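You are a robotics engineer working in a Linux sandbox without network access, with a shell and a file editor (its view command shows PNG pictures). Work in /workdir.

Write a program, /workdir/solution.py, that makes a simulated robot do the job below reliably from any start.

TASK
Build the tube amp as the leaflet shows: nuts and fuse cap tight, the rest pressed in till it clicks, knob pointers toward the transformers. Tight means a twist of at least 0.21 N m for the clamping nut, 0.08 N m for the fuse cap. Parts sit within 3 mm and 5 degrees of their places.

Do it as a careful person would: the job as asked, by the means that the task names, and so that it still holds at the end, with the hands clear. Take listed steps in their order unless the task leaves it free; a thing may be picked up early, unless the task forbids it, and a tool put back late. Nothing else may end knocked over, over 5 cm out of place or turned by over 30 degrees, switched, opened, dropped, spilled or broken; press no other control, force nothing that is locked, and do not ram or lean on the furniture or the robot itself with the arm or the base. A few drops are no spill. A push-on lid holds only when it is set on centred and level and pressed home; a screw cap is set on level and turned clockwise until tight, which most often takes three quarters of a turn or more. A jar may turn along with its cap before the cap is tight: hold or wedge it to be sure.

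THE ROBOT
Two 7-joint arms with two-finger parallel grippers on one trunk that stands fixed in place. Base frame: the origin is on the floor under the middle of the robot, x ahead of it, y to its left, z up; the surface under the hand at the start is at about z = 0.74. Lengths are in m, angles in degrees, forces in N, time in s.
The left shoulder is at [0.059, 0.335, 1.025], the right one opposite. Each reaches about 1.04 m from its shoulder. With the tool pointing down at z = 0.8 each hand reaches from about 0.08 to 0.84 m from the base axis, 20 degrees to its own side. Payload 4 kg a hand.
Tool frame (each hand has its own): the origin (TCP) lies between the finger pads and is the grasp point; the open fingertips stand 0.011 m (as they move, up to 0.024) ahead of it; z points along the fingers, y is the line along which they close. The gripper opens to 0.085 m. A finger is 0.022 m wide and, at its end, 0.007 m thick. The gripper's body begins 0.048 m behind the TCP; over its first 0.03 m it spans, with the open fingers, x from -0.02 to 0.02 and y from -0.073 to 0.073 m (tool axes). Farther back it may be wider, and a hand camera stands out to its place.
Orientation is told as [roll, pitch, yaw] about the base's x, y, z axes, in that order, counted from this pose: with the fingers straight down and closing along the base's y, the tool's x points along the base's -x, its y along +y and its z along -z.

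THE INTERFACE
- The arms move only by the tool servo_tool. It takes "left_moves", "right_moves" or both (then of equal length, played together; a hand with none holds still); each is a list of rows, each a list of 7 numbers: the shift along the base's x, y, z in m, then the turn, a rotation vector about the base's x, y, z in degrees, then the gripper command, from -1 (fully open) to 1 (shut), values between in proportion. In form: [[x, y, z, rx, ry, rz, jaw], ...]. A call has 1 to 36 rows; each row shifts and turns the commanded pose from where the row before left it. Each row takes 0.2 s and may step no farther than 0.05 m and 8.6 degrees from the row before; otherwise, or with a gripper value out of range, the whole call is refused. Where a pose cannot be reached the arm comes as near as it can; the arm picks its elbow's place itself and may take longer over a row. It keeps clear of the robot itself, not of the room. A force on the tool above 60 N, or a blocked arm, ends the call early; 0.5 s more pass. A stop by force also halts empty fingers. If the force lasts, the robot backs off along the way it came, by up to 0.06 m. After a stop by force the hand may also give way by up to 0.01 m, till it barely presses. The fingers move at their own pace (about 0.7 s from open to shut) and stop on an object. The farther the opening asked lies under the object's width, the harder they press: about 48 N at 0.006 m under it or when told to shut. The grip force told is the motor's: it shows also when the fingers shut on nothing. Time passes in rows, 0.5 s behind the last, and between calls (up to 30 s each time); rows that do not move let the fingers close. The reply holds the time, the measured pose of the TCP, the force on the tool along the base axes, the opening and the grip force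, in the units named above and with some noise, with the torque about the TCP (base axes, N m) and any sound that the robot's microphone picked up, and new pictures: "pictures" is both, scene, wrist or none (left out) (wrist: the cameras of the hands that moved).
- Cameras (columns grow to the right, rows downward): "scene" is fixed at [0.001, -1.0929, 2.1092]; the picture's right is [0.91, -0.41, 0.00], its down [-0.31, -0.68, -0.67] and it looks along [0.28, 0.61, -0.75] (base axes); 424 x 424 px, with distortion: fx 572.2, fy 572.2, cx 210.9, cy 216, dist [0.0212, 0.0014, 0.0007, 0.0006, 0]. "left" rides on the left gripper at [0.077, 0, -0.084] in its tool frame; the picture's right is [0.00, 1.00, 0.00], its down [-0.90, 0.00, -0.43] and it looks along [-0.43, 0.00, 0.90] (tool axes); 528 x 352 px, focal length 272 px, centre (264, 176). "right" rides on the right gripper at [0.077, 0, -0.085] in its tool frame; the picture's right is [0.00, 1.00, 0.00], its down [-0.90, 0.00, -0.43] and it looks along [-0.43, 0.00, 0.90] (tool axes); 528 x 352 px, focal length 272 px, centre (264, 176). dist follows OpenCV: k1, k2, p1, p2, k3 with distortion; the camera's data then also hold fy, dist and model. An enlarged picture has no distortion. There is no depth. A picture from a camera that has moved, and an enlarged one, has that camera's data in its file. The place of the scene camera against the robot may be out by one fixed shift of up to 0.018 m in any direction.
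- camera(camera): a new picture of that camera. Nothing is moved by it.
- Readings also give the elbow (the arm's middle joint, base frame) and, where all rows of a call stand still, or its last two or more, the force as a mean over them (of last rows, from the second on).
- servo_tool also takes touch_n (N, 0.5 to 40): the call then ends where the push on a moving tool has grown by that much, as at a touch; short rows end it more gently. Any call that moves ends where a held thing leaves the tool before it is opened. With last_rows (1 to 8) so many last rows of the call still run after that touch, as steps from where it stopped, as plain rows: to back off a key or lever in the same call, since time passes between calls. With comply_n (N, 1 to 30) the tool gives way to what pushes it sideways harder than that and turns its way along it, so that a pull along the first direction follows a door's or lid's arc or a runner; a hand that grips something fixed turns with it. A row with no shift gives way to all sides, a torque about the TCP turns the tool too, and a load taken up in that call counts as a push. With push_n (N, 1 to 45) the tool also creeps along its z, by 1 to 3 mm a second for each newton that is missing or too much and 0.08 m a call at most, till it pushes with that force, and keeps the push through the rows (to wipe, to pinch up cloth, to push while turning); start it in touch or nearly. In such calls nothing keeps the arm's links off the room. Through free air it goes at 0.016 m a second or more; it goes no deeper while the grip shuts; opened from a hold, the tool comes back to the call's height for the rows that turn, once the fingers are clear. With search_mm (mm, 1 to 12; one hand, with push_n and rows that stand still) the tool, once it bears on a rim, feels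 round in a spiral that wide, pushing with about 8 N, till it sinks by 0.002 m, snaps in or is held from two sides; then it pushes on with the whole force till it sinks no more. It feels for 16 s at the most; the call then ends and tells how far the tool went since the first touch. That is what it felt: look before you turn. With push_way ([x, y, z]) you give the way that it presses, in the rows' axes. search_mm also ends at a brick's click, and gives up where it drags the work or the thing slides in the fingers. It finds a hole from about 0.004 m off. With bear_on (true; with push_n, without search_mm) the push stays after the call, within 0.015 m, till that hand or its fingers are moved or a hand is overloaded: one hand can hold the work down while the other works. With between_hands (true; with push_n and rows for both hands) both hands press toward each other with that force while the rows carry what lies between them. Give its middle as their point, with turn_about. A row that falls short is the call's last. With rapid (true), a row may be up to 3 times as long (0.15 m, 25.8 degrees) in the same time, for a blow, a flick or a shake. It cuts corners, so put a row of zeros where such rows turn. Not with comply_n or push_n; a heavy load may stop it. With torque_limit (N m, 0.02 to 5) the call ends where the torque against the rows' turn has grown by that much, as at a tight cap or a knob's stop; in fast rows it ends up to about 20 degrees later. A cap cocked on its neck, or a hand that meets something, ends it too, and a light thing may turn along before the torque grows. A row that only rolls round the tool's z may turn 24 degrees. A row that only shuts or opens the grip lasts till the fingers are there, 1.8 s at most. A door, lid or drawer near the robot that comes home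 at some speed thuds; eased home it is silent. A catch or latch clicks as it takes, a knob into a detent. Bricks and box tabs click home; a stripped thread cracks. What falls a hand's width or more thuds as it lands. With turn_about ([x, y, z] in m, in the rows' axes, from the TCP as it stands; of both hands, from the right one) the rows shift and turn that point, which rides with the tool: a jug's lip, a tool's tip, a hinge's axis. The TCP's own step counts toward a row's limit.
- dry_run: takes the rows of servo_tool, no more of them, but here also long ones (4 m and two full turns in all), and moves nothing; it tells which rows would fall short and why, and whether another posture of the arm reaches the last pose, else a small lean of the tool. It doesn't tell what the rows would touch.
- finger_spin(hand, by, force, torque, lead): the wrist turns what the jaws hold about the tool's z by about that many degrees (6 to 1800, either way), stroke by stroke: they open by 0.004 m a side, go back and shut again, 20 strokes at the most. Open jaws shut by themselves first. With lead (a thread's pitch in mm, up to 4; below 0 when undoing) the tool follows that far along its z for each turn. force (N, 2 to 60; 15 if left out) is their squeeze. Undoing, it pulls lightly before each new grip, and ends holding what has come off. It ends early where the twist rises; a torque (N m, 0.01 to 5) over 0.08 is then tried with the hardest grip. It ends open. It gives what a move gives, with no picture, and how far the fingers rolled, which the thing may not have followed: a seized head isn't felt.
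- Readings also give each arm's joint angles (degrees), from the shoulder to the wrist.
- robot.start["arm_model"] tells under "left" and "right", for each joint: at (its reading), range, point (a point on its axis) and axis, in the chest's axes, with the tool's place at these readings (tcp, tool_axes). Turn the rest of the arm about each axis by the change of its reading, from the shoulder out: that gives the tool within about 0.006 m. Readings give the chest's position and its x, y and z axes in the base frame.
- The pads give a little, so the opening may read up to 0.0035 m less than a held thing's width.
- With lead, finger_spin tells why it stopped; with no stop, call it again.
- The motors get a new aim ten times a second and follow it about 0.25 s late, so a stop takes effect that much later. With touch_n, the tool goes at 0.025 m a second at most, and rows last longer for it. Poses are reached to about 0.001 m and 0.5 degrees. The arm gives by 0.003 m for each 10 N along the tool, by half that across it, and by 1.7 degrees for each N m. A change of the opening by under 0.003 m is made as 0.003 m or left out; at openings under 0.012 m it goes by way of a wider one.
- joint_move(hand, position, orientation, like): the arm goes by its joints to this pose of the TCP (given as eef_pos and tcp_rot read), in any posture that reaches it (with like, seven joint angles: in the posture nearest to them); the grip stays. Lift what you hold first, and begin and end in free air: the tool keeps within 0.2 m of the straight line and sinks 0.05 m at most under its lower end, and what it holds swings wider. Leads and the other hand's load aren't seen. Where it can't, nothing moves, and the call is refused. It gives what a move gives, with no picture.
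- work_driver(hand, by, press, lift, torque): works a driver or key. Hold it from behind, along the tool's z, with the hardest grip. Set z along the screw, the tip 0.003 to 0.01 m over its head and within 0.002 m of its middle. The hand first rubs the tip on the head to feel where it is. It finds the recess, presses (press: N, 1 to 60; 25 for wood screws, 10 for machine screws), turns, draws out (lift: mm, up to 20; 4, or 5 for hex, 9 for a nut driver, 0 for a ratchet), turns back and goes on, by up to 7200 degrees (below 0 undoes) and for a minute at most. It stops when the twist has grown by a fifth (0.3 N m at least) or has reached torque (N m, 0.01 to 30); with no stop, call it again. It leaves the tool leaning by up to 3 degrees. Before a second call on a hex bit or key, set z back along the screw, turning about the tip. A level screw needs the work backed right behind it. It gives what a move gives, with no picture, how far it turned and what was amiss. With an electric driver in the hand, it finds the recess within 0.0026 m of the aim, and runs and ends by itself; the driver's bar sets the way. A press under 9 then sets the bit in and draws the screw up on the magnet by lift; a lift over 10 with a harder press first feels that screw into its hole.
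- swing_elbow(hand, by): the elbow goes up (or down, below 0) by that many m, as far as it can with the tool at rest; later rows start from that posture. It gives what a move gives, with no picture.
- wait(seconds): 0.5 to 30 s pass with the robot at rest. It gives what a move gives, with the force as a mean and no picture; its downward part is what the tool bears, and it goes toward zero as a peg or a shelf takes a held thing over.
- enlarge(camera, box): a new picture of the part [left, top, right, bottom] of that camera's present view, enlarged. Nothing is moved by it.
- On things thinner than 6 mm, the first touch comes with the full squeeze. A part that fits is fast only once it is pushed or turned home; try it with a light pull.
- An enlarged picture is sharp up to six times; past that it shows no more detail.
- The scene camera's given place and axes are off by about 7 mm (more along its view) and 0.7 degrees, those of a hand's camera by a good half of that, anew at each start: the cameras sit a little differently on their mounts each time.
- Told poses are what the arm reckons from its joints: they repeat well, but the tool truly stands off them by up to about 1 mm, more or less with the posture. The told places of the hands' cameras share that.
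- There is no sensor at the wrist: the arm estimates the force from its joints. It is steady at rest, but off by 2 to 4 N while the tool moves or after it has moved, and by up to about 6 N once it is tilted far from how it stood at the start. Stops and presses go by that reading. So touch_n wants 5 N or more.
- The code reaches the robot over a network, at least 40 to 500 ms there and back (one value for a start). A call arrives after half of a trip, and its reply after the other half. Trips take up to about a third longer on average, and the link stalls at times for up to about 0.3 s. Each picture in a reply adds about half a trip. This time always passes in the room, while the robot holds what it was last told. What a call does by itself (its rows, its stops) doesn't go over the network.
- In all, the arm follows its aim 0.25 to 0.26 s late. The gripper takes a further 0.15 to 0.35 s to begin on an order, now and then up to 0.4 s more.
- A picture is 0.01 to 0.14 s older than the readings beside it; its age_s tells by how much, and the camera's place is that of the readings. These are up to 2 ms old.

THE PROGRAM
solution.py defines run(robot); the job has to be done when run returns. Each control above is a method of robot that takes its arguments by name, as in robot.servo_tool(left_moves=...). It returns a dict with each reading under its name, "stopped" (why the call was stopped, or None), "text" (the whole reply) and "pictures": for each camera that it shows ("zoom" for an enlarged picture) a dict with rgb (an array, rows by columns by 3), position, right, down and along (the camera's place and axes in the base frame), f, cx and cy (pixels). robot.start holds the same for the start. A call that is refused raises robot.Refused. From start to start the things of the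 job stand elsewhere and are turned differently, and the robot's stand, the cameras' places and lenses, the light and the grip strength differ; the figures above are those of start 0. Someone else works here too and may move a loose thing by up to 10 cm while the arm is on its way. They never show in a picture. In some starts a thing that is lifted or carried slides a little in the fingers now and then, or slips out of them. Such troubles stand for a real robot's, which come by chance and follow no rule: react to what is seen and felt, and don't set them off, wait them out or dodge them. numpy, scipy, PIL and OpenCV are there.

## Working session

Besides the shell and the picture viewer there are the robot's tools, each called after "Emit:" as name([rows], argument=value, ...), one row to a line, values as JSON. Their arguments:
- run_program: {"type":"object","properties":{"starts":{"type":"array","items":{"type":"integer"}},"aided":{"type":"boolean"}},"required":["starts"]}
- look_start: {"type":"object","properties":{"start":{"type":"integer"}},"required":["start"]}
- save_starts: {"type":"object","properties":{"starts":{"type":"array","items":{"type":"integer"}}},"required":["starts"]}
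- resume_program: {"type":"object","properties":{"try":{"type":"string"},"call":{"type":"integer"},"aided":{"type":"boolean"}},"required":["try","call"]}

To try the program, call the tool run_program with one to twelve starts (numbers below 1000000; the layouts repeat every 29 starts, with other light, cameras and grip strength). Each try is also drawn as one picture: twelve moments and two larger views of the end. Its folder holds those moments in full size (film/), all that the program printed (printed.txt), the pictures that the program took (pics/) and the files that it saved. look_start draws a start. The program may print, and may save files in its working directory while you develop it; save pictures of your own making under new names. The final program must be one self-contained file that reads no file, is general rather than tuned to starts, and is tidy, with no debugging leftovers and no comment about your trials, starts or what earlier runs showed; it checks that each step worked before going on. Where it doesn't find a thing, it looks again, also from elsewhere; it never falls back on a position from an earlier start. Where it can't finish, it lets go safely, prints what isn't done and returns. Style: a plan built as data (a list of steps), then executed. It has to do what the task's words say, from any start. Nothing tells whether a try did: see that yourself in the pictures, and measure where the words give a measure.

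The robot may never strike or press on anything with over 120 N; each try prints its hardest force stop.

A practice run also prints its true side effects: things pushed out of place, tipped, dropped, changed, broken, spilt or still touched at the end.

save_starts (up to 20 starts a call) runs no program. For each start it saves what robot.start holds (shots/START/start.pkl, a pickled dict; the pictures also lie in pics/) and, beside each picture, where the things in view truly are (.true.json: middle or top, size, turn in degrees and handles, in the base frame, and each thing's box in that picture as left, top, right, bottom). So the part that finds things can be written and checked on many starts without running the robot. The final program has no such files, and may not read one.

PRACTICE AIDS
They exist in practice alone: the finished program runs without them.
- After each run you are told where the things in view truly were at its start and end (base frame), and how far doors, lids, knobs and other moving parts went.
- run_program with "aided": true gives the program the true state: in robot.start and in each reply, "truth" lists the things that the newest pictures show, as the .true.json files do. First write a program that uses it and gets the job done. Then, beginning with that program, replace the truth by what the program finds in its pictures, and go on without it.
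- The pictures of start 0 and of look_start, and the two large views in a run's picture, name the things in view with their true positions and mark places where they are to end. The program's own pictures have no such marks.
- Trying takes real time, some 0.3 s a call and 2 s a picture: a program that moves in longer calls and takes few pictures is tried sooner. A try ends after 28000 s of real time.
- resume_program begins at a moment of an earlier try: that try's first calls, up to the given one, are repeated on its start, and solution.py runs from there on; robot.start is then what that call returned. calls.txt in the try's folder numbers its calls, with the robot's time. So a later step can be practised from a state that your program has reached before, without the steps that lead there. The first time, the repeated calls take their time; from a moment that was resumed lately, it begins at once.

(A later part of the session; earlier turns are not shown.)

```bash
cd /workdir && ls -la . src tools net runs | head -150 && wc -l src/*
```

```text
.:
total 488
drwxr-xr-x 10 agent agent   4096 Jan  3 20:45 .
drwxr-xr-x 22 root  root    4096 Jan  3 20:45 ..
drwxr-xr-x  2 agent agent   4096 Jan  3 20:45 __pycache__
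-rw-r--r--  1 agent agent    194 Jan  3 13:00 build.py
-rw-r--r--  1 agent agent  16760 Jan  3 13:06 cal.pkl
-rw-r--r--  1 agent agent   6701 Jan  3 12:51 collect1.py
-rw-r--r--  1 agent agent   5357 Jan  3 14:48 dev.py
-rw-r--r--  1 agent agent   5454 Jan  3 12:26 ex.py
-rw-r--r--  1 agent agent 201318 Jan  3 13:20 labels.pkl
-rw-r--r--  1 agent agent   6163 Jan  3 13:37 leaf.pkl
drwxr-xr-x  2 agent agent   4096 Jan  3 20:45 net
drwxr-xr-x  2 agent agent   4096 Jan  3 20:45 pics
drwxr-xr-x 48 agent agent   4096 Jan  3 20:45 runs
drwxr-xr-x 31 agent agent   4096 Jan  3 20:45 shots
-rw-r--r--  1 agent agent 180983 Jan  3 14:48 sol.py
-rw-r--r--  1 agent agent    101 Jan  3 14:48 solution.py
drwxr-xr-x  2 agent agent   4096 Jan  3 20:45 src
drwxr-xr-x  3 agent agent   4096 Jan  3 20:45 start0
-rw-r--r--  1 agent agent   2431 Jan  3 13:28 test1.py
drwxr-xr-x  2 agent agent   4096 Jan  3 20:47 tools

net:
total 888
drwxr-xr-x  2 agent agent   4096 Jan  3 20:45 .
drwxr-xr-x 10 agent agent   4096 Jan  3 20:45 ..
-rw-r--r--  1 agent agent   5739 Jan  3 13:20 data.py
-rw-r--r--  1 agent agent   2918 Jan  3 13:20 nn.py
-rw-r--r--  1 agent agent    770 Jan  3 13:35 pack.py
-rw-r--r--  1 agent agent   1817 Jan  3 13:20 prep.py
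-rw-r--r--  1 agent agent 432532 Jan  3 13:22 t0.pkl
-rw-r--r--  1 agent agent   4625 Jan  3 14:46 t1.log
-rw-r--r--  1 agent agent 432532 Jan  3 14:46 t1.pkl
-rw-r--r--  1 agent agent   2967 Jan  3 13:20 train.py

runs:
total 192
drwxr-xr-x 48 agent agent 4096 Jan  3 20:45 .
drwxr-xr-x 10 agent agent 4096 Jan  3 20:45 ..
drwxr-xr-x  3 agent agent 4096 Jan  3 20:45 003_start14
drwxr-xr-x  2 agent agent 4096 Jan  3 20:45 004_start14
drwxr-xr-x  2 agent agent 4096 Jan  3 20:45 005_start14
drwxr-xr-x  2 agent agent 4096 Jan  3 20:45 006_start14
drwxr-xr-x  2 agent agent 4096 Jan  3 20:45 006_start17
drwxr-xr-x  2 agent agent 4096 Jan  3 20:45 006_start8
drwxr-xr-x  2 agent agent 4096 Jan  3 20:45 007_start0
drwxr-xr-x  2 agent agent 4096 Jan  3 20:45 007_start1
drwxr-xr-x  2 agent agent 4096 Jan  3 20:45 007_start2
drwxr-xr-x  2 agent agent 4096 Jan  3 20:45 007_start3
drwxr-xr-x  2 agent agent 4096 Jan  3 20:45 007_start4
drwxr-xr-x  2 agent agent 4096 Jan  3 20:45 007_start5
drwxr-xr-x  2 agent agent 4096 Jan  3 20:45 008_start1
drwxr-xr-x  2 agent agent 4096 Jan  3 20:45 009_start10
drwxr-xr-x  2 agent agent 4096 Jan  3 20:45 009_start11
drwxr-xr-x  2 agent agent 4096 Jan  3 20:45 009_start12
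drwxr-xr-x  2 agent agent 4096 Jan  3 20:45 009_start13
drwxr-xr-x  2 agent agent 4096 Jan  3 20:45 009_start14
drwxr-xr-x  2 agent agent 4096 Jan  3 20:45 009_start15
drwxr-xr-x  2 agent agent 4096 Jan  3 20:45 009_start16
drwxr-xr-x  2 agent agent 4096 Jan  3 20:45 009_start17
drwxr-xr-x  2 agent agent 4096 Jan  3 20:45 009_start6
drwxr-xr-x  2 agent agent 4096 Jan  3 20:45 009_start7
drwxr-xr-x  2 agent agent 4096 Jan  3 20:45 009_start8
drwxr-xr-x  2 agent agent 4096 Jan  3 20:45 009_start9
drwxr-xr-x  2 agent agent 4096 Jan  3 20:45 010_start18
drwxr-xr-x  2 agent agent 4096 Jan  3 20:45 010_start19
drwxr-xr-x  2 agent agent 4096 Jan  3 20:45 010_start20
drwxr-xr-x  2 agent agent 4096 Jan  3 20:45 010_start21
drwxr-xr-x  2 agent agent 4096 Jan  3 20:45 010_start22
drwxr-xr-x  2 agent agent 4096 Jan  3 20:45 010_start23
drwxr-xr-x  2 agent agent 4096 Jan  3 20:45 010_start24
drwxr-xr-x  2 agent agent 4096 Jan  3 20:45 010_start25
drwxr-xr-x  2 agent agent 4096 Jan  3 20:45 010_start26
drwxr-xr-x  2 agent agent 4096 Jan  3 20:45 010_start27
drwxr-xr-x  2 agent agent 4096 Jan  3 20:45 010_start28
drwxr-xr-x  2 agent agent 4096 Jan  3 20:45 010_start30
drwxr-xr-x  2 agent agent 4096 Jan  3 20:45 011_start1
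drwxr-xr-x  2 agent agent 4096 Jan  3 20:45 011_start3
drwxr-xr-x  2 agent agent 4096 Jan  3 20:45 012_start3
drwxr-xr-x  2 agent agent 4096 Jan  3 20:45 013_start14
drwxr-xr-x  2 agent agent 4096 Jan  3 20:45 014_start14
drwxr-xr-x  2 agent agent 4096 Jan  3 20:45 015_start25
drwxr-xr-x  2 agent agent 4096 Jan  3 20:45 015_start4
drwxr-xr-x  2 agent agent 4096 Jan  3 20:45 015_start5
drwxr-xr-x  2 agent agent 4096 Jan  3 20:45 015_start8

src:
total 212
drwxr-xr-x  2 agent agent  4096 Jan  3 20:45 .
drwxr-xr-x 10 agent agent  4096 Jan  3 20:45 ..
-rw-r--r--  1 agent agent   340 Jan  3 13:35 00_head.py
-rw-r--r--  1 agent agent  9753 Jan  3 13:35 10_geometry.py
-rw-r--r--  1 agent agent  2534 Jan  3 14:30 20_hand.py
-rw-r--r--  1 agent agent  8498 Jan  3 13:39 30_edges.py
-rw-r--r--  1 agent agent  8015 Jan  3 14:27 40_parts.py
-rw-r--r--  1 agent agent  9527 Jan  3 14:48 50_arm.py
-rw-r--r--  1 agent agent  5588 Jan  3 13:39 55_spotter.py
-rw-r--r--  1 agent agent  4830 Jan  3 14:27 60_finding.py
-rw-r--r--  1 agent agent  7579 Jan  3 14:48 70_bench.py
-rw-r--r--  1 agent agent 13288 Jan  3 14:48 75_lookout.py
-rw-r--r--  1 agent agent 11910 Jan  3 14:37 80_planner.py
-rw-r--r--  1 agent agent  8081 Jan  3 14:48 90_job.py
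-rw-r--r--  1 agent agent 91016 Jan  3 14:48 99_weights.py

tools:
total 112
drwxr-xr-x  2 agent agent 4096 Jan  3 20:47 .
drwxr-xr-x 10 agent agent 4096 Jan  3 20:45 ..
-rw-r--r--  1 agent agent 2895 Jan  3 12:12 ba0.py
-rw-r--r--  1 agent agent 1401 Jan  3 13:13 bench0.py
-rw-r--r--  1 agent agent 1355 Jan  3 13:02 chassis0.py
-rw-r--r--  1 agent agent 1042 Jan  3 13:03 chassis1.py
-rw-r--r--  1 agent agent 1627 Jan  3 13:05 chassis2.py
-rw-r--r--  1 agent agent  828 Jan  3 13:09 close.py
-rw-r--r--  1 agent agent 1085 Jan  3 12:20 dat.py
-rw-r--r--  1 agent agent 1154 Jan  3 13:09 extra.py
-rw-r--r--  1 agent agent 3532 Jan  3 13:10 geo.py
-rw-r--r--  1 agent agent 1227 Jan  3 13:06 he.py
-rw-r--r--  1 agent agent 2765 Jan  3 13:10 label0.py
-rw-r--r--  1 agent agent 1082 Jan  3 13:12 label1.py
-rw-r--r--  1 agent agent 1891 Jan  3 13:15 label2.py
-rw-r--r--  1 agent agent 1631 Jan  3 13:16 label3.py
-rw-r--r--  1 agent agent 2257 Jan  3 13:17 label4.py
-rw-r--r--  1 agent agent 1418 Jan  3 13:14 leaf0.py
-rw-r--r--  1 agent agent  680 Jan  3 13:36 leaf1.py
-rw-r--r--  1 agent agent 1049 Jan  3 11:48 mont.py
-rw-r--r--  1 agent agent  561 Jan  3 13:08 mos2.py
-rw-r--r--  1 agent agent  919 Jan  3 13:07 mosaic.py
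-rw-r--r--  1 agent agent 2213 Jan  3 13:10 parts0.py
-rw-r--r--  1 agent agent 1254 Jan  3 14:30 plantest.py
-rw-r--r--  1 agent agent 1438 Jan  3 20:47 runs.py
-rw-r--r--  1 agent agent  648 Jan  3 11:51 sh.py
-rw-r--r--  1 agent agent 1008 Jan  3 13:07 side0.py
-rw-r--r--  1 agent agent 3063 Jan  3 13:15 vis.py
    13 src/00_head.py
   225 src/10_geometry.py
    59 src/20_hand.py
   167 src/30_edges.py
   155 src/40_parts.py
   194 src/50_arm.py
   110 src/55_spotter.py
    97 src/60_finding.py
   146 src/70_bench.py
   250 src/75_lookout.py
   243 src/80_planner.py
   178 src/90_job.py
   904 src/99_weights.py
  2741 total
```

```bash
cd /workdir && cat src/00_head.py src/10_geometry.py src/20_hand.py src/40_parts.py
```

```text
"""Builds the tube amp as its leaflet shows, with two arms and their hand cameras."""
import base64
import functools
import io
import itertools
import zlib
from dataclasses import dataclass, field

import cv2
import numpy as np
from scipy import ndimage
from scipy.optimize import least_squares
from scipy.spatial.transform import Rotation
# ---------------------------------------------------------------- geometry

MM = 0.001
X, Y, Z = np.eye(3)


def unit(v):
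    v = np.asarray(v, float)
    return v / np.maximum(np.linalg.norm(v, axis=-1, keepdims=True), 1e-12)


def angle(a, b):
    """The angle between two directions, in degrees."""
    return float(np.degrees(np.arccos(np.clip(unit(a) @ unit(b), -1, 1))))


def turn(axis, degrees):
    return cv2.Rodrigues(np.radians(degrees) * unit(axis))[0]


def turn_vector(matrix):
    """A rotation as a vector, in degrees."""
    return Rotation.from_matrix(matrix).as_rotvec(degrees=True)


def axes(z, x=(1, 0.001, 0.002)):
    """A rotation with the given z axis, and its x axis as near to x as can be."""
    z = unit(z)
    x = unit(np.asarray(x, float) - z * (z @ x))
    return np.column_stack([x, np.cross(z, x), z])


class Pose:
    """A rigid placement: outer point = R @ inner point + p."""

    def __init__(self, p=(0, 0, 0), R=np.eye(3)):
        self.p, self.R = np.array(p, float), np.array(R, float)

    def __matmul__(self, other):
        return Pose(self.outer(other.p), self.R @ other.R)

    def inverse(self):
        return Pose(-self.p @ self.R, self.R.T)

    def outer(self, points):
        return np.asarray(points) @ self.R.T + self.p

    def inner(self, points):
        return (np.asarray(points) - self.p) @ self.R

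    def shifted(self, shift):
        return Pose(self.p + shift, self.R)

    def nudged(self, twist):
        """Moved along and about its own axes: a shift in m, then a rotation vector in rad."""
        return self @ Pose(twist[:3], cv2.Rodrigues(np.array(twist[3:6], float))[0])

    def toward(self, other, share):
        spin = np.radians(turn_vector(other.R @ self.R.T)) * share
        return Pose(self.p + (other.p - self.p) * share, cv2.Rodrigues(spin)[0] @ self.R)

    @property
    def z(self):
        return self.R[:, 2]


class Lathe:
    """A solid of revolution about z.

    Its profile, (radius, height) in mm, starts on the axis below and ends on it above.
    A sharp corner is a visible rim; so is a point on a straight run, where the colour changes.
    """
    CELL, BORDER = 0.2 * MM, 0.012

    def __init__(self, *profile):
        self.profile = np.array(profile, float) * MM
        self.radius = self.profile[:, 0].max()
        self.bottom, self.top = self.profile[:, 1].min(), self.profile[:, 1].max()
        self.middle = Z * (self.bottom + self.top) / 2
        self.reach = np.hypot(self.radius, (self.top - self.bottom) / 2)
        runs = unit(np.diff(self.profile, axis=0))
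        self.normals = runs[:, ::-1] * [1, -1]
        bends = (runs[:-1] * runs[1:]).sum(1)
        self.is_rim = (bends < 0.75) | (bends > 0.99999)
        self.origin = np.array([-self.radius, self.bottom]) - self.BORDER
        self.size = np.array([2 * self.radius, self.top - self.bottom]) + 2 * self.BORDER
        solid = np.zeros((self.size[::-1] / self.CELL).astype(int) + 2, np.uint8)
        section = np.vstack([self.profile, self.profile[::-1] * [-1, 1]])
        cv2.fillPoly(solid, [np.rint((section - self.origin) / self.CELL).astype(np.int32)], 1)
        outside, inside = (cv2.distanceTransform(m, cv2.DIST_L2, 0) for m in (1 - solid, solid))
        self.depths = (outside - np.maximum(inside - 1, 0)) * self.CELL

    def distance(self, points):
        """Signed distance to the surface, below zero inside."""
        r = np.hypot(points[..., 0], points[..., 1]) - self.origin[0]
        z = points[..., 2] - self.origin[1]
        near_r, near_z = np.minimum(r, self.size[0]), np.clip(z, 0, self.size[1])
        cell = ((near_z / self.CELL + 0.5).astype(int), (near_r / self.CELL + 0.5).astype(int))
        return self.depths[cell] + np.hypot(r - near_r, z - near_z)

    def hides(self, points, eye):
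        """Which of the points the solid hides from eye."""
        rays = unit(eye - points)
        nearest = ((self.middle - points) * rays).sum(1)
        first = np.maximum(nearest - self.reach, 0.7 * MM)
        last = np.maximum(nearest + self.reach, first)
        steps = first[:, None] + (last - first)[:, None] * np.linspace(0, 1, 24) ** 1.5
        return self.distance(points[:, None] + rays[:, None] * steps[..., None]).min(1) < -0.15 * MM

    def outline(self, eye, step):
        """Points on the rims and contours as seen from eye, with the direction of the edge."""
        points, tangents = [], []
        away, bearing = np.hypot(eye[0], eye[1]), np.arctan2(eye[1], eye[0])
        level = self.profile[:-1, 0] * self.normals[:, 0]
        level = level - self.normals[:, 1] * (eye[2] - self.profile[:-1, 1])
        for k, (r, z) in enumerate(self.profile[1:-1]):
            phi = np.linspace(0, 2 * np.pi, max(10, int(2 * np.pi * r / step)), endpoint=False)
            if not self.is_rim[k]:
                facing = np.outer(self.normals[k:k + 2, 0], away * np.cos(phi - bearing))
                facing = facing > level[k:k + 2, None]
                phi = phi[facing[0] != facing[1]]
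            c, s = np.cos(phi), np.sin(phi)
            points.append(np.column_stack([r * c, r * s, z + 0 * c]))
            tangents.append(np.column_stack([-s, c, 0 * c]))
        for k, (a, b) in enumerate(zip(self.profile, self.profile[1:])):
            count = int(round(np.linalg.norm(b - a) / step))
            if count and abs(level[k]) < self.normals[k, 0] * away:
                r, z = (a + np.outer((np.arange(count) + 0.5) / count, b - a)).T
                for side in (-1, 1):
                    phi = bearing + side * np.arccos(level[k] / (self.normals[k, 0] * away))
                    out = np.array([np.cos(phi), np.sin(phi), 0])
                    points.append(np.outer(r, out) + np.outer(z, Z))
                    along = unit(out * (b - a)[0] + Z * (b - a)[1])
                    tangents.append(np.tile(along, (count, 1)))
        return np.vstack(points), np.vstack(tangents)


class Glass(Lathe):
    """A solid of revolution that can be seen through."""

    def hides(self, points, eye):
        return np.zeros(len(points), bool)


class Box:
    """A block between two corners, given in mm."""

    def __init__(self, low, high):
        low, high = np.array(low, float) * MM, np.array(high, float) * MM
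        self.middle, self.half = (low + high) / 2, abs(high - low) / 2
        self.reach = np.linalg.norm(self.half)

    def distance(self, points):
        beyond = abs(points - self.middle) - self.half
        return np.linalg.norm(np.maximum(beyond, 0), axis=-1) + np.minimum(beyond.max(-1), 0)

    def hides(self, points, eye):
        rays = eye - points + 1e-9
        walls = [(self.middle + side * (self.half - 0.1 * MM) - points) / rays for side in (-1, 1)]
        enters, leaves = np.minimum(*walls).max(1), np.maximum(*walls).min(1)
        return (enters < leaves) & (leaves > 0) & (enters < 1)

    def outline(self, eye, step):
        points, tangents = [], []
        for k, a, b in itertools.product(range(3), (-1, 1), (-1, 1)):
            count = min(int(2 * self.half[k] / step), 30)
            along = np.outer((np.arange(count) + 0.5) / max(count, 1) * 2 - 1, np.eye(3)[k])
            points.append(self.middle + (along + np.roll([0, a, b], k)) * self.half)
            tangents.append(np.tile(np.eye(3)[k], (count, 1)))
        return np.vstack(points), np.vstack(tangents)


class Ball:
    """A sphere about the origin."""

    def __init__(self, radius):
        self.middle, self.reach = np.zeros(3), radius

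    def distance(self, points):
        return np.linalg.norm(points, axis=-1) - self.reach


class Group:
    """Several solids, each with its pose."""

    def __init__(self, members):
        self.members = []
        for shape, pose in members:
            inner = shape.members if isinstance(shape, Group) else [(shape, Pose())]
            self.members += [(solid, pose @ offset) for solid, offset in inner]
        self.middles = np.array([pose.outer(shape.middle) for shape, pose in self.members])
        self.reaches = np.array([shape.reach for shape, _ in self.members])
        self.middle = self.middles.mean(0)
        self.reach = (np.linalg.norm(self.middles - self.middle, axis=1) + self.reaches).max()

    def distance(self, points, limit=0.03):
        """As for a single solid, but no more than limit, which may differ from point to point."""
        flat = points.reshape(-1, 3)
        result = np.broadcast_to(limit, points.shape[:-1]).astype(float).ravel()
        apart = np.sqrt(abs((flat ** 2).sum(1) - 2 * self.middles @ flat.T
                            + (self.middles ** 2).sum(1)[:, None]))
        near = apart < self.reaches[:, None] + result
        for k in np.flatnonzero(near.any(1)):
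            shape, pose = self.members[k]
            which = np.flatnonzero(near[k])
            result[which] = np.minimum(result[which], shape.distance(pose.inner(flat[which])))
        return result.reshape(points.shape[:-1])

    def hides(self, points, eye):
        hidden = np.zeros(len(points), bool)
        aside = ((self.middles - eye) ** 2).sum(1) - (unit(points - eye) @ (self.middles - eye).T) ** 2
        near = aside < self.reaches ** 2
        for k in np.flatnonzero(near.any(0)):
            shape, pose = self.members[k]
            which = np.flatnonzero(near[:, k] & ~hidden)
            hidden[which] = shape.hides(pose.inner(points[which]), pose.inner(eye))
        return hidden

    def outline(self, eye, step):
        points, tangents = [], []
        for shape, pose in self.members:
            own, along = shape.outline(pose.inner(eye), step)
            points.append(pose.outer(own))
            tangents.append(along @ pose.R.T)
        return np.vstack(points), np.vstack(tangents)
# ---------------------------------------------------------------- the hand

FULL_OPENING = 0.085
PAD_LENGTH, PAD_HALF_WIDTH = 0.0375, 0.011
DOWN = np.diag([-1.0, 1.0, -1.0])       # the tool's axes at no roll, pitch or yaw
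CAMERA = Pose([0.076, 0, -0.0845], axes([-0.43, 0, 0.903], Y))
PICTURE, FOCAL = np.array([528, 352]), 272


def fingertip(opening):
    """How far the fingertips stand ahead of the TCP: they swing forward as they close."""
    return np.sqrt(0.0571 ** 2 - (0.0376 - (FULL_OPENING - opening) / 2) ** 2) - 0.032


def finger_poses(opening):
    """The two fingers in the tool frame: origin at the tip of the pad's face, y outward."""
    return [Pose([0, side * opening / 2, fingertip(opening)], np.diag([side, side, 1]))
            for side in (1, -1)]


FINGER_BLOCKS = [Box((-11.3, 0, -39), (11.3, 8.5, 0.3)), Box((-12, 6, -40), (12, 14, -12)),
                 Box((-20, 0, -100), (20, 32, -38))]


def hand_shadow(opening):
    """The parts of the hand that come into its own camera's view."""
    return Group((block, pose) for pose in finger_poses(opening) for block in FINGER_BLOCKS)


def balls(xs, ys, zs, radius):
    """Balls at all combinations of these coordinates, as rows of x, y, z and radius; given in mm."""
    return np.array(list(itertools.product(xs, ys, zs, [radius]))) * MM


def carried(spheres, pose):
    return np.column_stack([pose.outer(spheres[:, :3]), spheres[:, 3]])


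FINGER_BALLS = np.vstack([
    balls(np.linspace(-11, 11, 7), [0, 7], [0], 0), balls([-7.5, 0, 7.5], [3.6], [-5, -12, -20, -30], 3.6),
    balls([-3, 3], [8.5], [-11, -20, -30], 5), balls([-7, 7], [9, 18], [-46], 8),
    balls([-7, 7], [25], [-52], 9)])
BODY_BALLS = np.vstack([
    balls([0], [0], [-68], 20), balls([0], [-22, 22], [-80], 21), balls([-8, 8], [-56, 56], [-72], 14),
    balls([0], [0], [-122, -160, -200, -240], 44), balls([0], [0], [-280, -310], 58),
    balls([-42], [0], [-100], 28), balls([52], [0], [-115], 16), balls([79], [0], [-99], 25),
    balls([60], [-30, 0, 30], [-153], 28)])


@functools.lru_cache(maxsize=None)
def hand_balls(opening):
    """The room that the hand takes up, in the tool frame."""
    return np.vstack([carried(FINGER_BALLS, pose) for pose in finger_poses(opening)] + [BODY_BALLS])


def clearance(obstacles, spheres, limit=0.03):
    """The gap between balls and a Group, up to limit; one for each set along the leading axes."""
    radii = spheres[..., 3]
    return np.minimum((obstacles.distance(spheres[..., :3], limit + radii) - radii).min(-1), limit)
# ---------------------------------------------------------------- the parts and the bench

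def solids(*shapes):
    return Group((shape, Pose()) for shape in shapes)


def cylinder(radius, low, high, make=Lathe):
    return make((0, low), (radius, low), (radius, high), (0, high))


def place(x, y, z=0.0):
    """A pose at a point given in mm."""
    return Pose(np.array([x, y, z]) * MM)


@dataclass(eq=False)
class Kind:
    """A kind of part. Its frame lies in its middle, with z up when it is mounted."""
    name: str
    widths: tuple           # across the faces that the fingers take, in mm: along y, then along x
    waist: tuple            # from where to where along z those faces run, in mm
    body: object
    look: object = None     # what a camera sees of it, where that is not its body
    symmetry: int = 0       # how many turns about z look alike; 0 for a round part

    def __post_init__(self):
        self.look = self.look or self.body
        points = self.body.outline(X, 6 * MM)[0]
        self.skin = np.column_stack([points, np.zeros(len(points))])
        self.bottom, self.top = points[:, 2].min(), points[:, 2].max()


TRANSFORMER = Kind("ring transformer", (53.6,), (-8.8, 8.8), Lathe(
    (8.7, 0), (8.7, -10.3), (10.8, -13.2), (22.8, -13.2), (26.8, -8.8), (26.8, -5), (26.8, 5),
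    (26.8, 8.8), (22.8, 13.2), (10.8, 13.2), (8.7, 10.3), (8.7, 0)))
FUSE = Kind("fuse", (6,), (-16, 16), Lathe((0, -16), (3, -16), (3, -10.2), (3, 10.2), (3, 16), (0, 16)))
NUT = Kind("clamping nut", (29.4,), (-7.9, 6.9), Lathe(
    (3.1, 0), (3.1, -7.9), (13.4, -7.9), (13.4, -3.8), (14.7, -2.6), (14.7, 6.9), (13.9, 7.9),
    (3.1, 7.9), (3.1, 0)))
CAP = Kind("fuse cap", (24.6,), (-12.9, 11), Lathe(
    (0, 6), (6.9, 6), (6.9, -12.9), (12.3, -12.9), (12.3, 11), (10.8, 13), (0, 13)))
CAPACITOR = Kind("can capacitor", (27.8,), (-23, 23), Lathe(
    (0, -24), (12.9, -24), (13.9, -23.2), (13.9, -10.4), (13.9, 23.1), (12.9, 23.9), (11.4, 23.9),
    (0, 23.9)))
JEWEL = Kind("lamp jewel", (15.8,), (-8, 2.4), Lathe(
    (0, 0.5), (4.3, 0.5), (4.3, -8), (7.9, -8), (7.9, 2.4), (6.6, 5.5), (4.3, 7.5), (0, 8.2)))
LINK = Kind("bridging link", (29.4, 11.2), (-3, 14.7), Group(
    [(Box((-5.6, -14.7, -3), (5.6, 14.7, 14.7)), Pose())]
    + [(cylinder(1.9, -14.7, -3), place(0, y)) for y in (-9.5, 9.5)]), symmetry=2)
KNOB_BODY = Lathe((0, 2), (3.1, 2), (3.1, -9.9), (13.6, -9.9), (13.6, 7.7), (11.7, 10), (0, 10))
POINTER = Box((0.2, -1.15, 9.5), (11.7, 1.15, 10.1))
KNOB = Kind("pointer knob", (27.2,), (-9.9, 7.7), KNOB_BODY, solids(KNOB_BODY, POINTER), symmetry=1)
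SMALL_TUBE = Kind(
    "small tube", (20.6,), (-20, 18),
    Lathe((0, -27), (6, -27), (6, -20), (10.3, -20), (10.3, 18), (5.3, 25.2), (0, 27)),
    solids(Glass((5, -19.4), (10.1, -19.4), (10.1, 18), (8, 22.2), (5.4, 25), (0, 27.2)),
           Lathe((0, -8.3), (7.5, -8.2), (6.2, -7.8), (6.2, 10.2), (7.5, 10.6), (0, 10.7)),
           Lathe((0, 18), (10, 18), (5.3, 25.1), (0, 25.2)), cylinder(5.7, -26.3, -19.9, Glass)))
SHIELD = Kind("tube shield", (27.6,), (-29, 29), Lathe(
    (5, 28.4), (12.6, 28.4), (12.6, -29.3), (13.8, -29.3), (13.8, 29.3), (5, 29.3), (5, 28.4)))
POWER_TUBE = Kind(
    "power tube", (29,), (-31, 31),
    Lathe((0, -41.5), (9.3, -41.5), (9.3, -31.5), (14.9, -31.5), (14.9, -14.7), (14.5, -14),
          (14.5, 31.3), (10.7, 38.6), (4.2, 41.4), (0, 41.6)),
    solids(Glass((14.4, -14.5), (14.4, 31.3), (10.7, 38.6), (4.2, 41.4), (0, 41.7)),
           cylinder(14.8, -31.4, -14.6), cylinder(8.7, -40.8, -31.6, Glass),
           Lathe((0, -5), (11, -4.9), (8.7, -4.5), (8.7, 24.4), (11, 24.8), (0, 24.9)),
           Lathe((0, 31.3), (14.2, 31.3), (10.7, 38.5), (0, 38.6))))
RECTIFIER = Kind(
    "rectifier tube", (38.2,), (2, 19),
    Lathe((0, -48), (9.3, -48), (9.3, -38), (14.9, -38), (14.9, -21.3), (14.1, -20.5), (19.1, 10.5),
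          (15.8, 26.8), (9.8, 45), (4.4, 47.8), (0, 48)),
    solids(Glass((14, -21), (19.1, 10.5), (15.8, 26.8), (9.8, 45), (4.4, 47.8), (0, 48.1)),
           cylinder(14.8, -38.1, -21.3), cylinder(8.7, -47.4, -38.2, Glass),
           Lathe((0, -2.5), (11.9, -2.4), (9.4, -2), (9.4, 22), (11.9, 22.4), (0, 22.5)),
           Lathe((0, 37), (10, 37), (6.7, 45.3), (0, 45.4))))
KINDS = [TRANSFORMER, FUSE, NUT, CAP, CAPACITOR, JEWEL, LINK, KNOB, SMALL_TUBE, SHIELD, POWER_TUBE,
         RECTIFIER]
REVERSIBLE = [TRANSFORMER, FUSE]        # alike at both ends


def socket(radius, height, bore, disc):
    return Lathe((0, -0.6), (radius, -0.1), (radius, height), (bore, height), (bore, -0.3),
                 (disc, -0.3), (0, -0.3))


def pair(x, y):
    return [place(x, y), place(x, -y)]


# The chassis frame lies in the middle of its top plate: x toward the transformers, y to the left.
STUDS, CAN_RINGS, OCTALS = pair(50, 105), pair(56, 45), pair(-4, 66)
NOVALS, SHAFTS = pair(-56, 47), pair(-54, 112)
HOLDER, MIDDLE_OCTAL, LAMP_POST, LINK_JACK = place(60, 0), place(-2, 0), place(-60, 0), place(-6, -116)
CHASSIS = Group(
    [(shape, pose) for shape, poses in [
        (Lathe((0, 0), (8.2, 0), (8.2, 11.7), (2.9, 16.3), (2.9, 36.6), (0, 36.6)), STUDS),
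        (socket(17.2, 9.8, 15.4, 10.3), CAN_RINGS),
        (socket(16.3, 10.4, 11.1, 7.1), OCTALS + [MIDDLE_OCTAL]),
        (socket(10.9, 6.9, 6.6, 4.7), NOVALS),
        (Lathe((0, 0), (6.8, 0), (6.8, 16.9), (3.4, 16.9), (3.4, 1), (0, 1)), [HOLDER]),
        (cylinder(2.9, 0, 11.6), SHAFTS),
        (cylinder(4.2, 0, 7.2), [LAMP_POST]),
        (Box((-7.3, -16.8, 0), (7.3, 16.8, 11.6)), [LINK_JACK]),
        (cylinder(2.3, 11.5, 11.7), [LINK_JACK @ hole for hole in pair(0, 9.5)]),
        (Box((-82, -136.9, -2), (82, 136.9, 0)), [Pose()]),
        (Box((-89.4, -144.2, -45), (89.4, 144.2, -2)), [Pose()])] for pose in poses])
MAT_LEVEL, TABLE_LEVEL = -48 * MM, -60 * MM
FLOORS = solids(Box((-190, -360, -60), (130, 360, -48)), Box((-240, -900, -100), (600, 900, -60)))
FITTINGS = solids(                                          # racks and cleats on the mat
    Box((0, 174.6, -48), (30, 349.2, -36.3)), Box((69, 174.6, -48), (111, 349.2, -36.3)),
    Box((3, -250, -48), (27, -200, -36.3)),
    Box((-103, -45, -48), (103, 45, -40)), Box((-30, -158, -48), (30, 158, -40)))
SURROUNDINGS = solids(                                      # the walls, a cloth, other work
    Box((-900, 575, -100), (600, 700, 1200)), Box((440, -900, -100), (600, 700, 1200)),
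    Box((30, -510, -60), (200, -380, -15)), Box((-240, -900, -60), (440, -560, 100)))

# The leaflet's frame lies in the middle of its lower edge, with z up the sheet and x into it.
LEAFLET_LEAN = turn(Y, 30)
LEAFLET = Box((0, -210, 5), (1, 210, 302))
LEAFLET_LINES = solids(LEAFLET, *(Box((0, y, z), (0.1, y + 100.5, z + 87))
                                  for y in (-201, -100.5, 0, 100.5) for z in (12, 99, 186)))
LEAFLET_STAND = Box((0, -213, 0), (120, 213, 305))


# ---------------------------------------------------------------- the plan

@dataclass
class Step:
    """One part to mount."""
    kind: Kind
    socket: Pose
    height: float           # of the mounted part's underside above the plate, in mm
    depth: float            # how far above its seat the part first meets the socket, in mm
    torque: float = 0.0     # for a part that is screwed on, in N m; the others are pressed in

    @property
    def seat(self):
        return self.socket.shifted(Z * (self.height * MM - self.kind.bottom))


PLAN = [
    Step(FUSE, HOLDER, 1, 16),
    *(Step(TRANSFORMER, stud, 0, 36.6) for stud in STUDS),
    Step(CAP, HOLDER, 9.5, 24, torque=0.08),
    *(Step(NUT, stud, 26.5, 10, torque=0.21) for stud in STUDS),
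    *(Step(CAPACITOR, ring, 0, 10) for ring in CAN_RINGS),
    Step(JEWEL, LAMP_POST, 0, 7.2),
    Step(LINK, LINK_JACK, 0, 11.7),
    *(Step(KNOB, shaft, 2.5, 9) for shaft in SHAFTS),
    *(Step(SMALL_TUBE, noval, 0, 7) for noval in NOVALS),
    *(Step(SHIELD, noval, 0, 54) for noval in NOVALS),
    *(Step(POWER_TUBE, octal, 0.4, 10) for octal in OCTALS),
    Step(RECTIFIER, MIDDLE_OCTAL, 0.4, 10),
]
```

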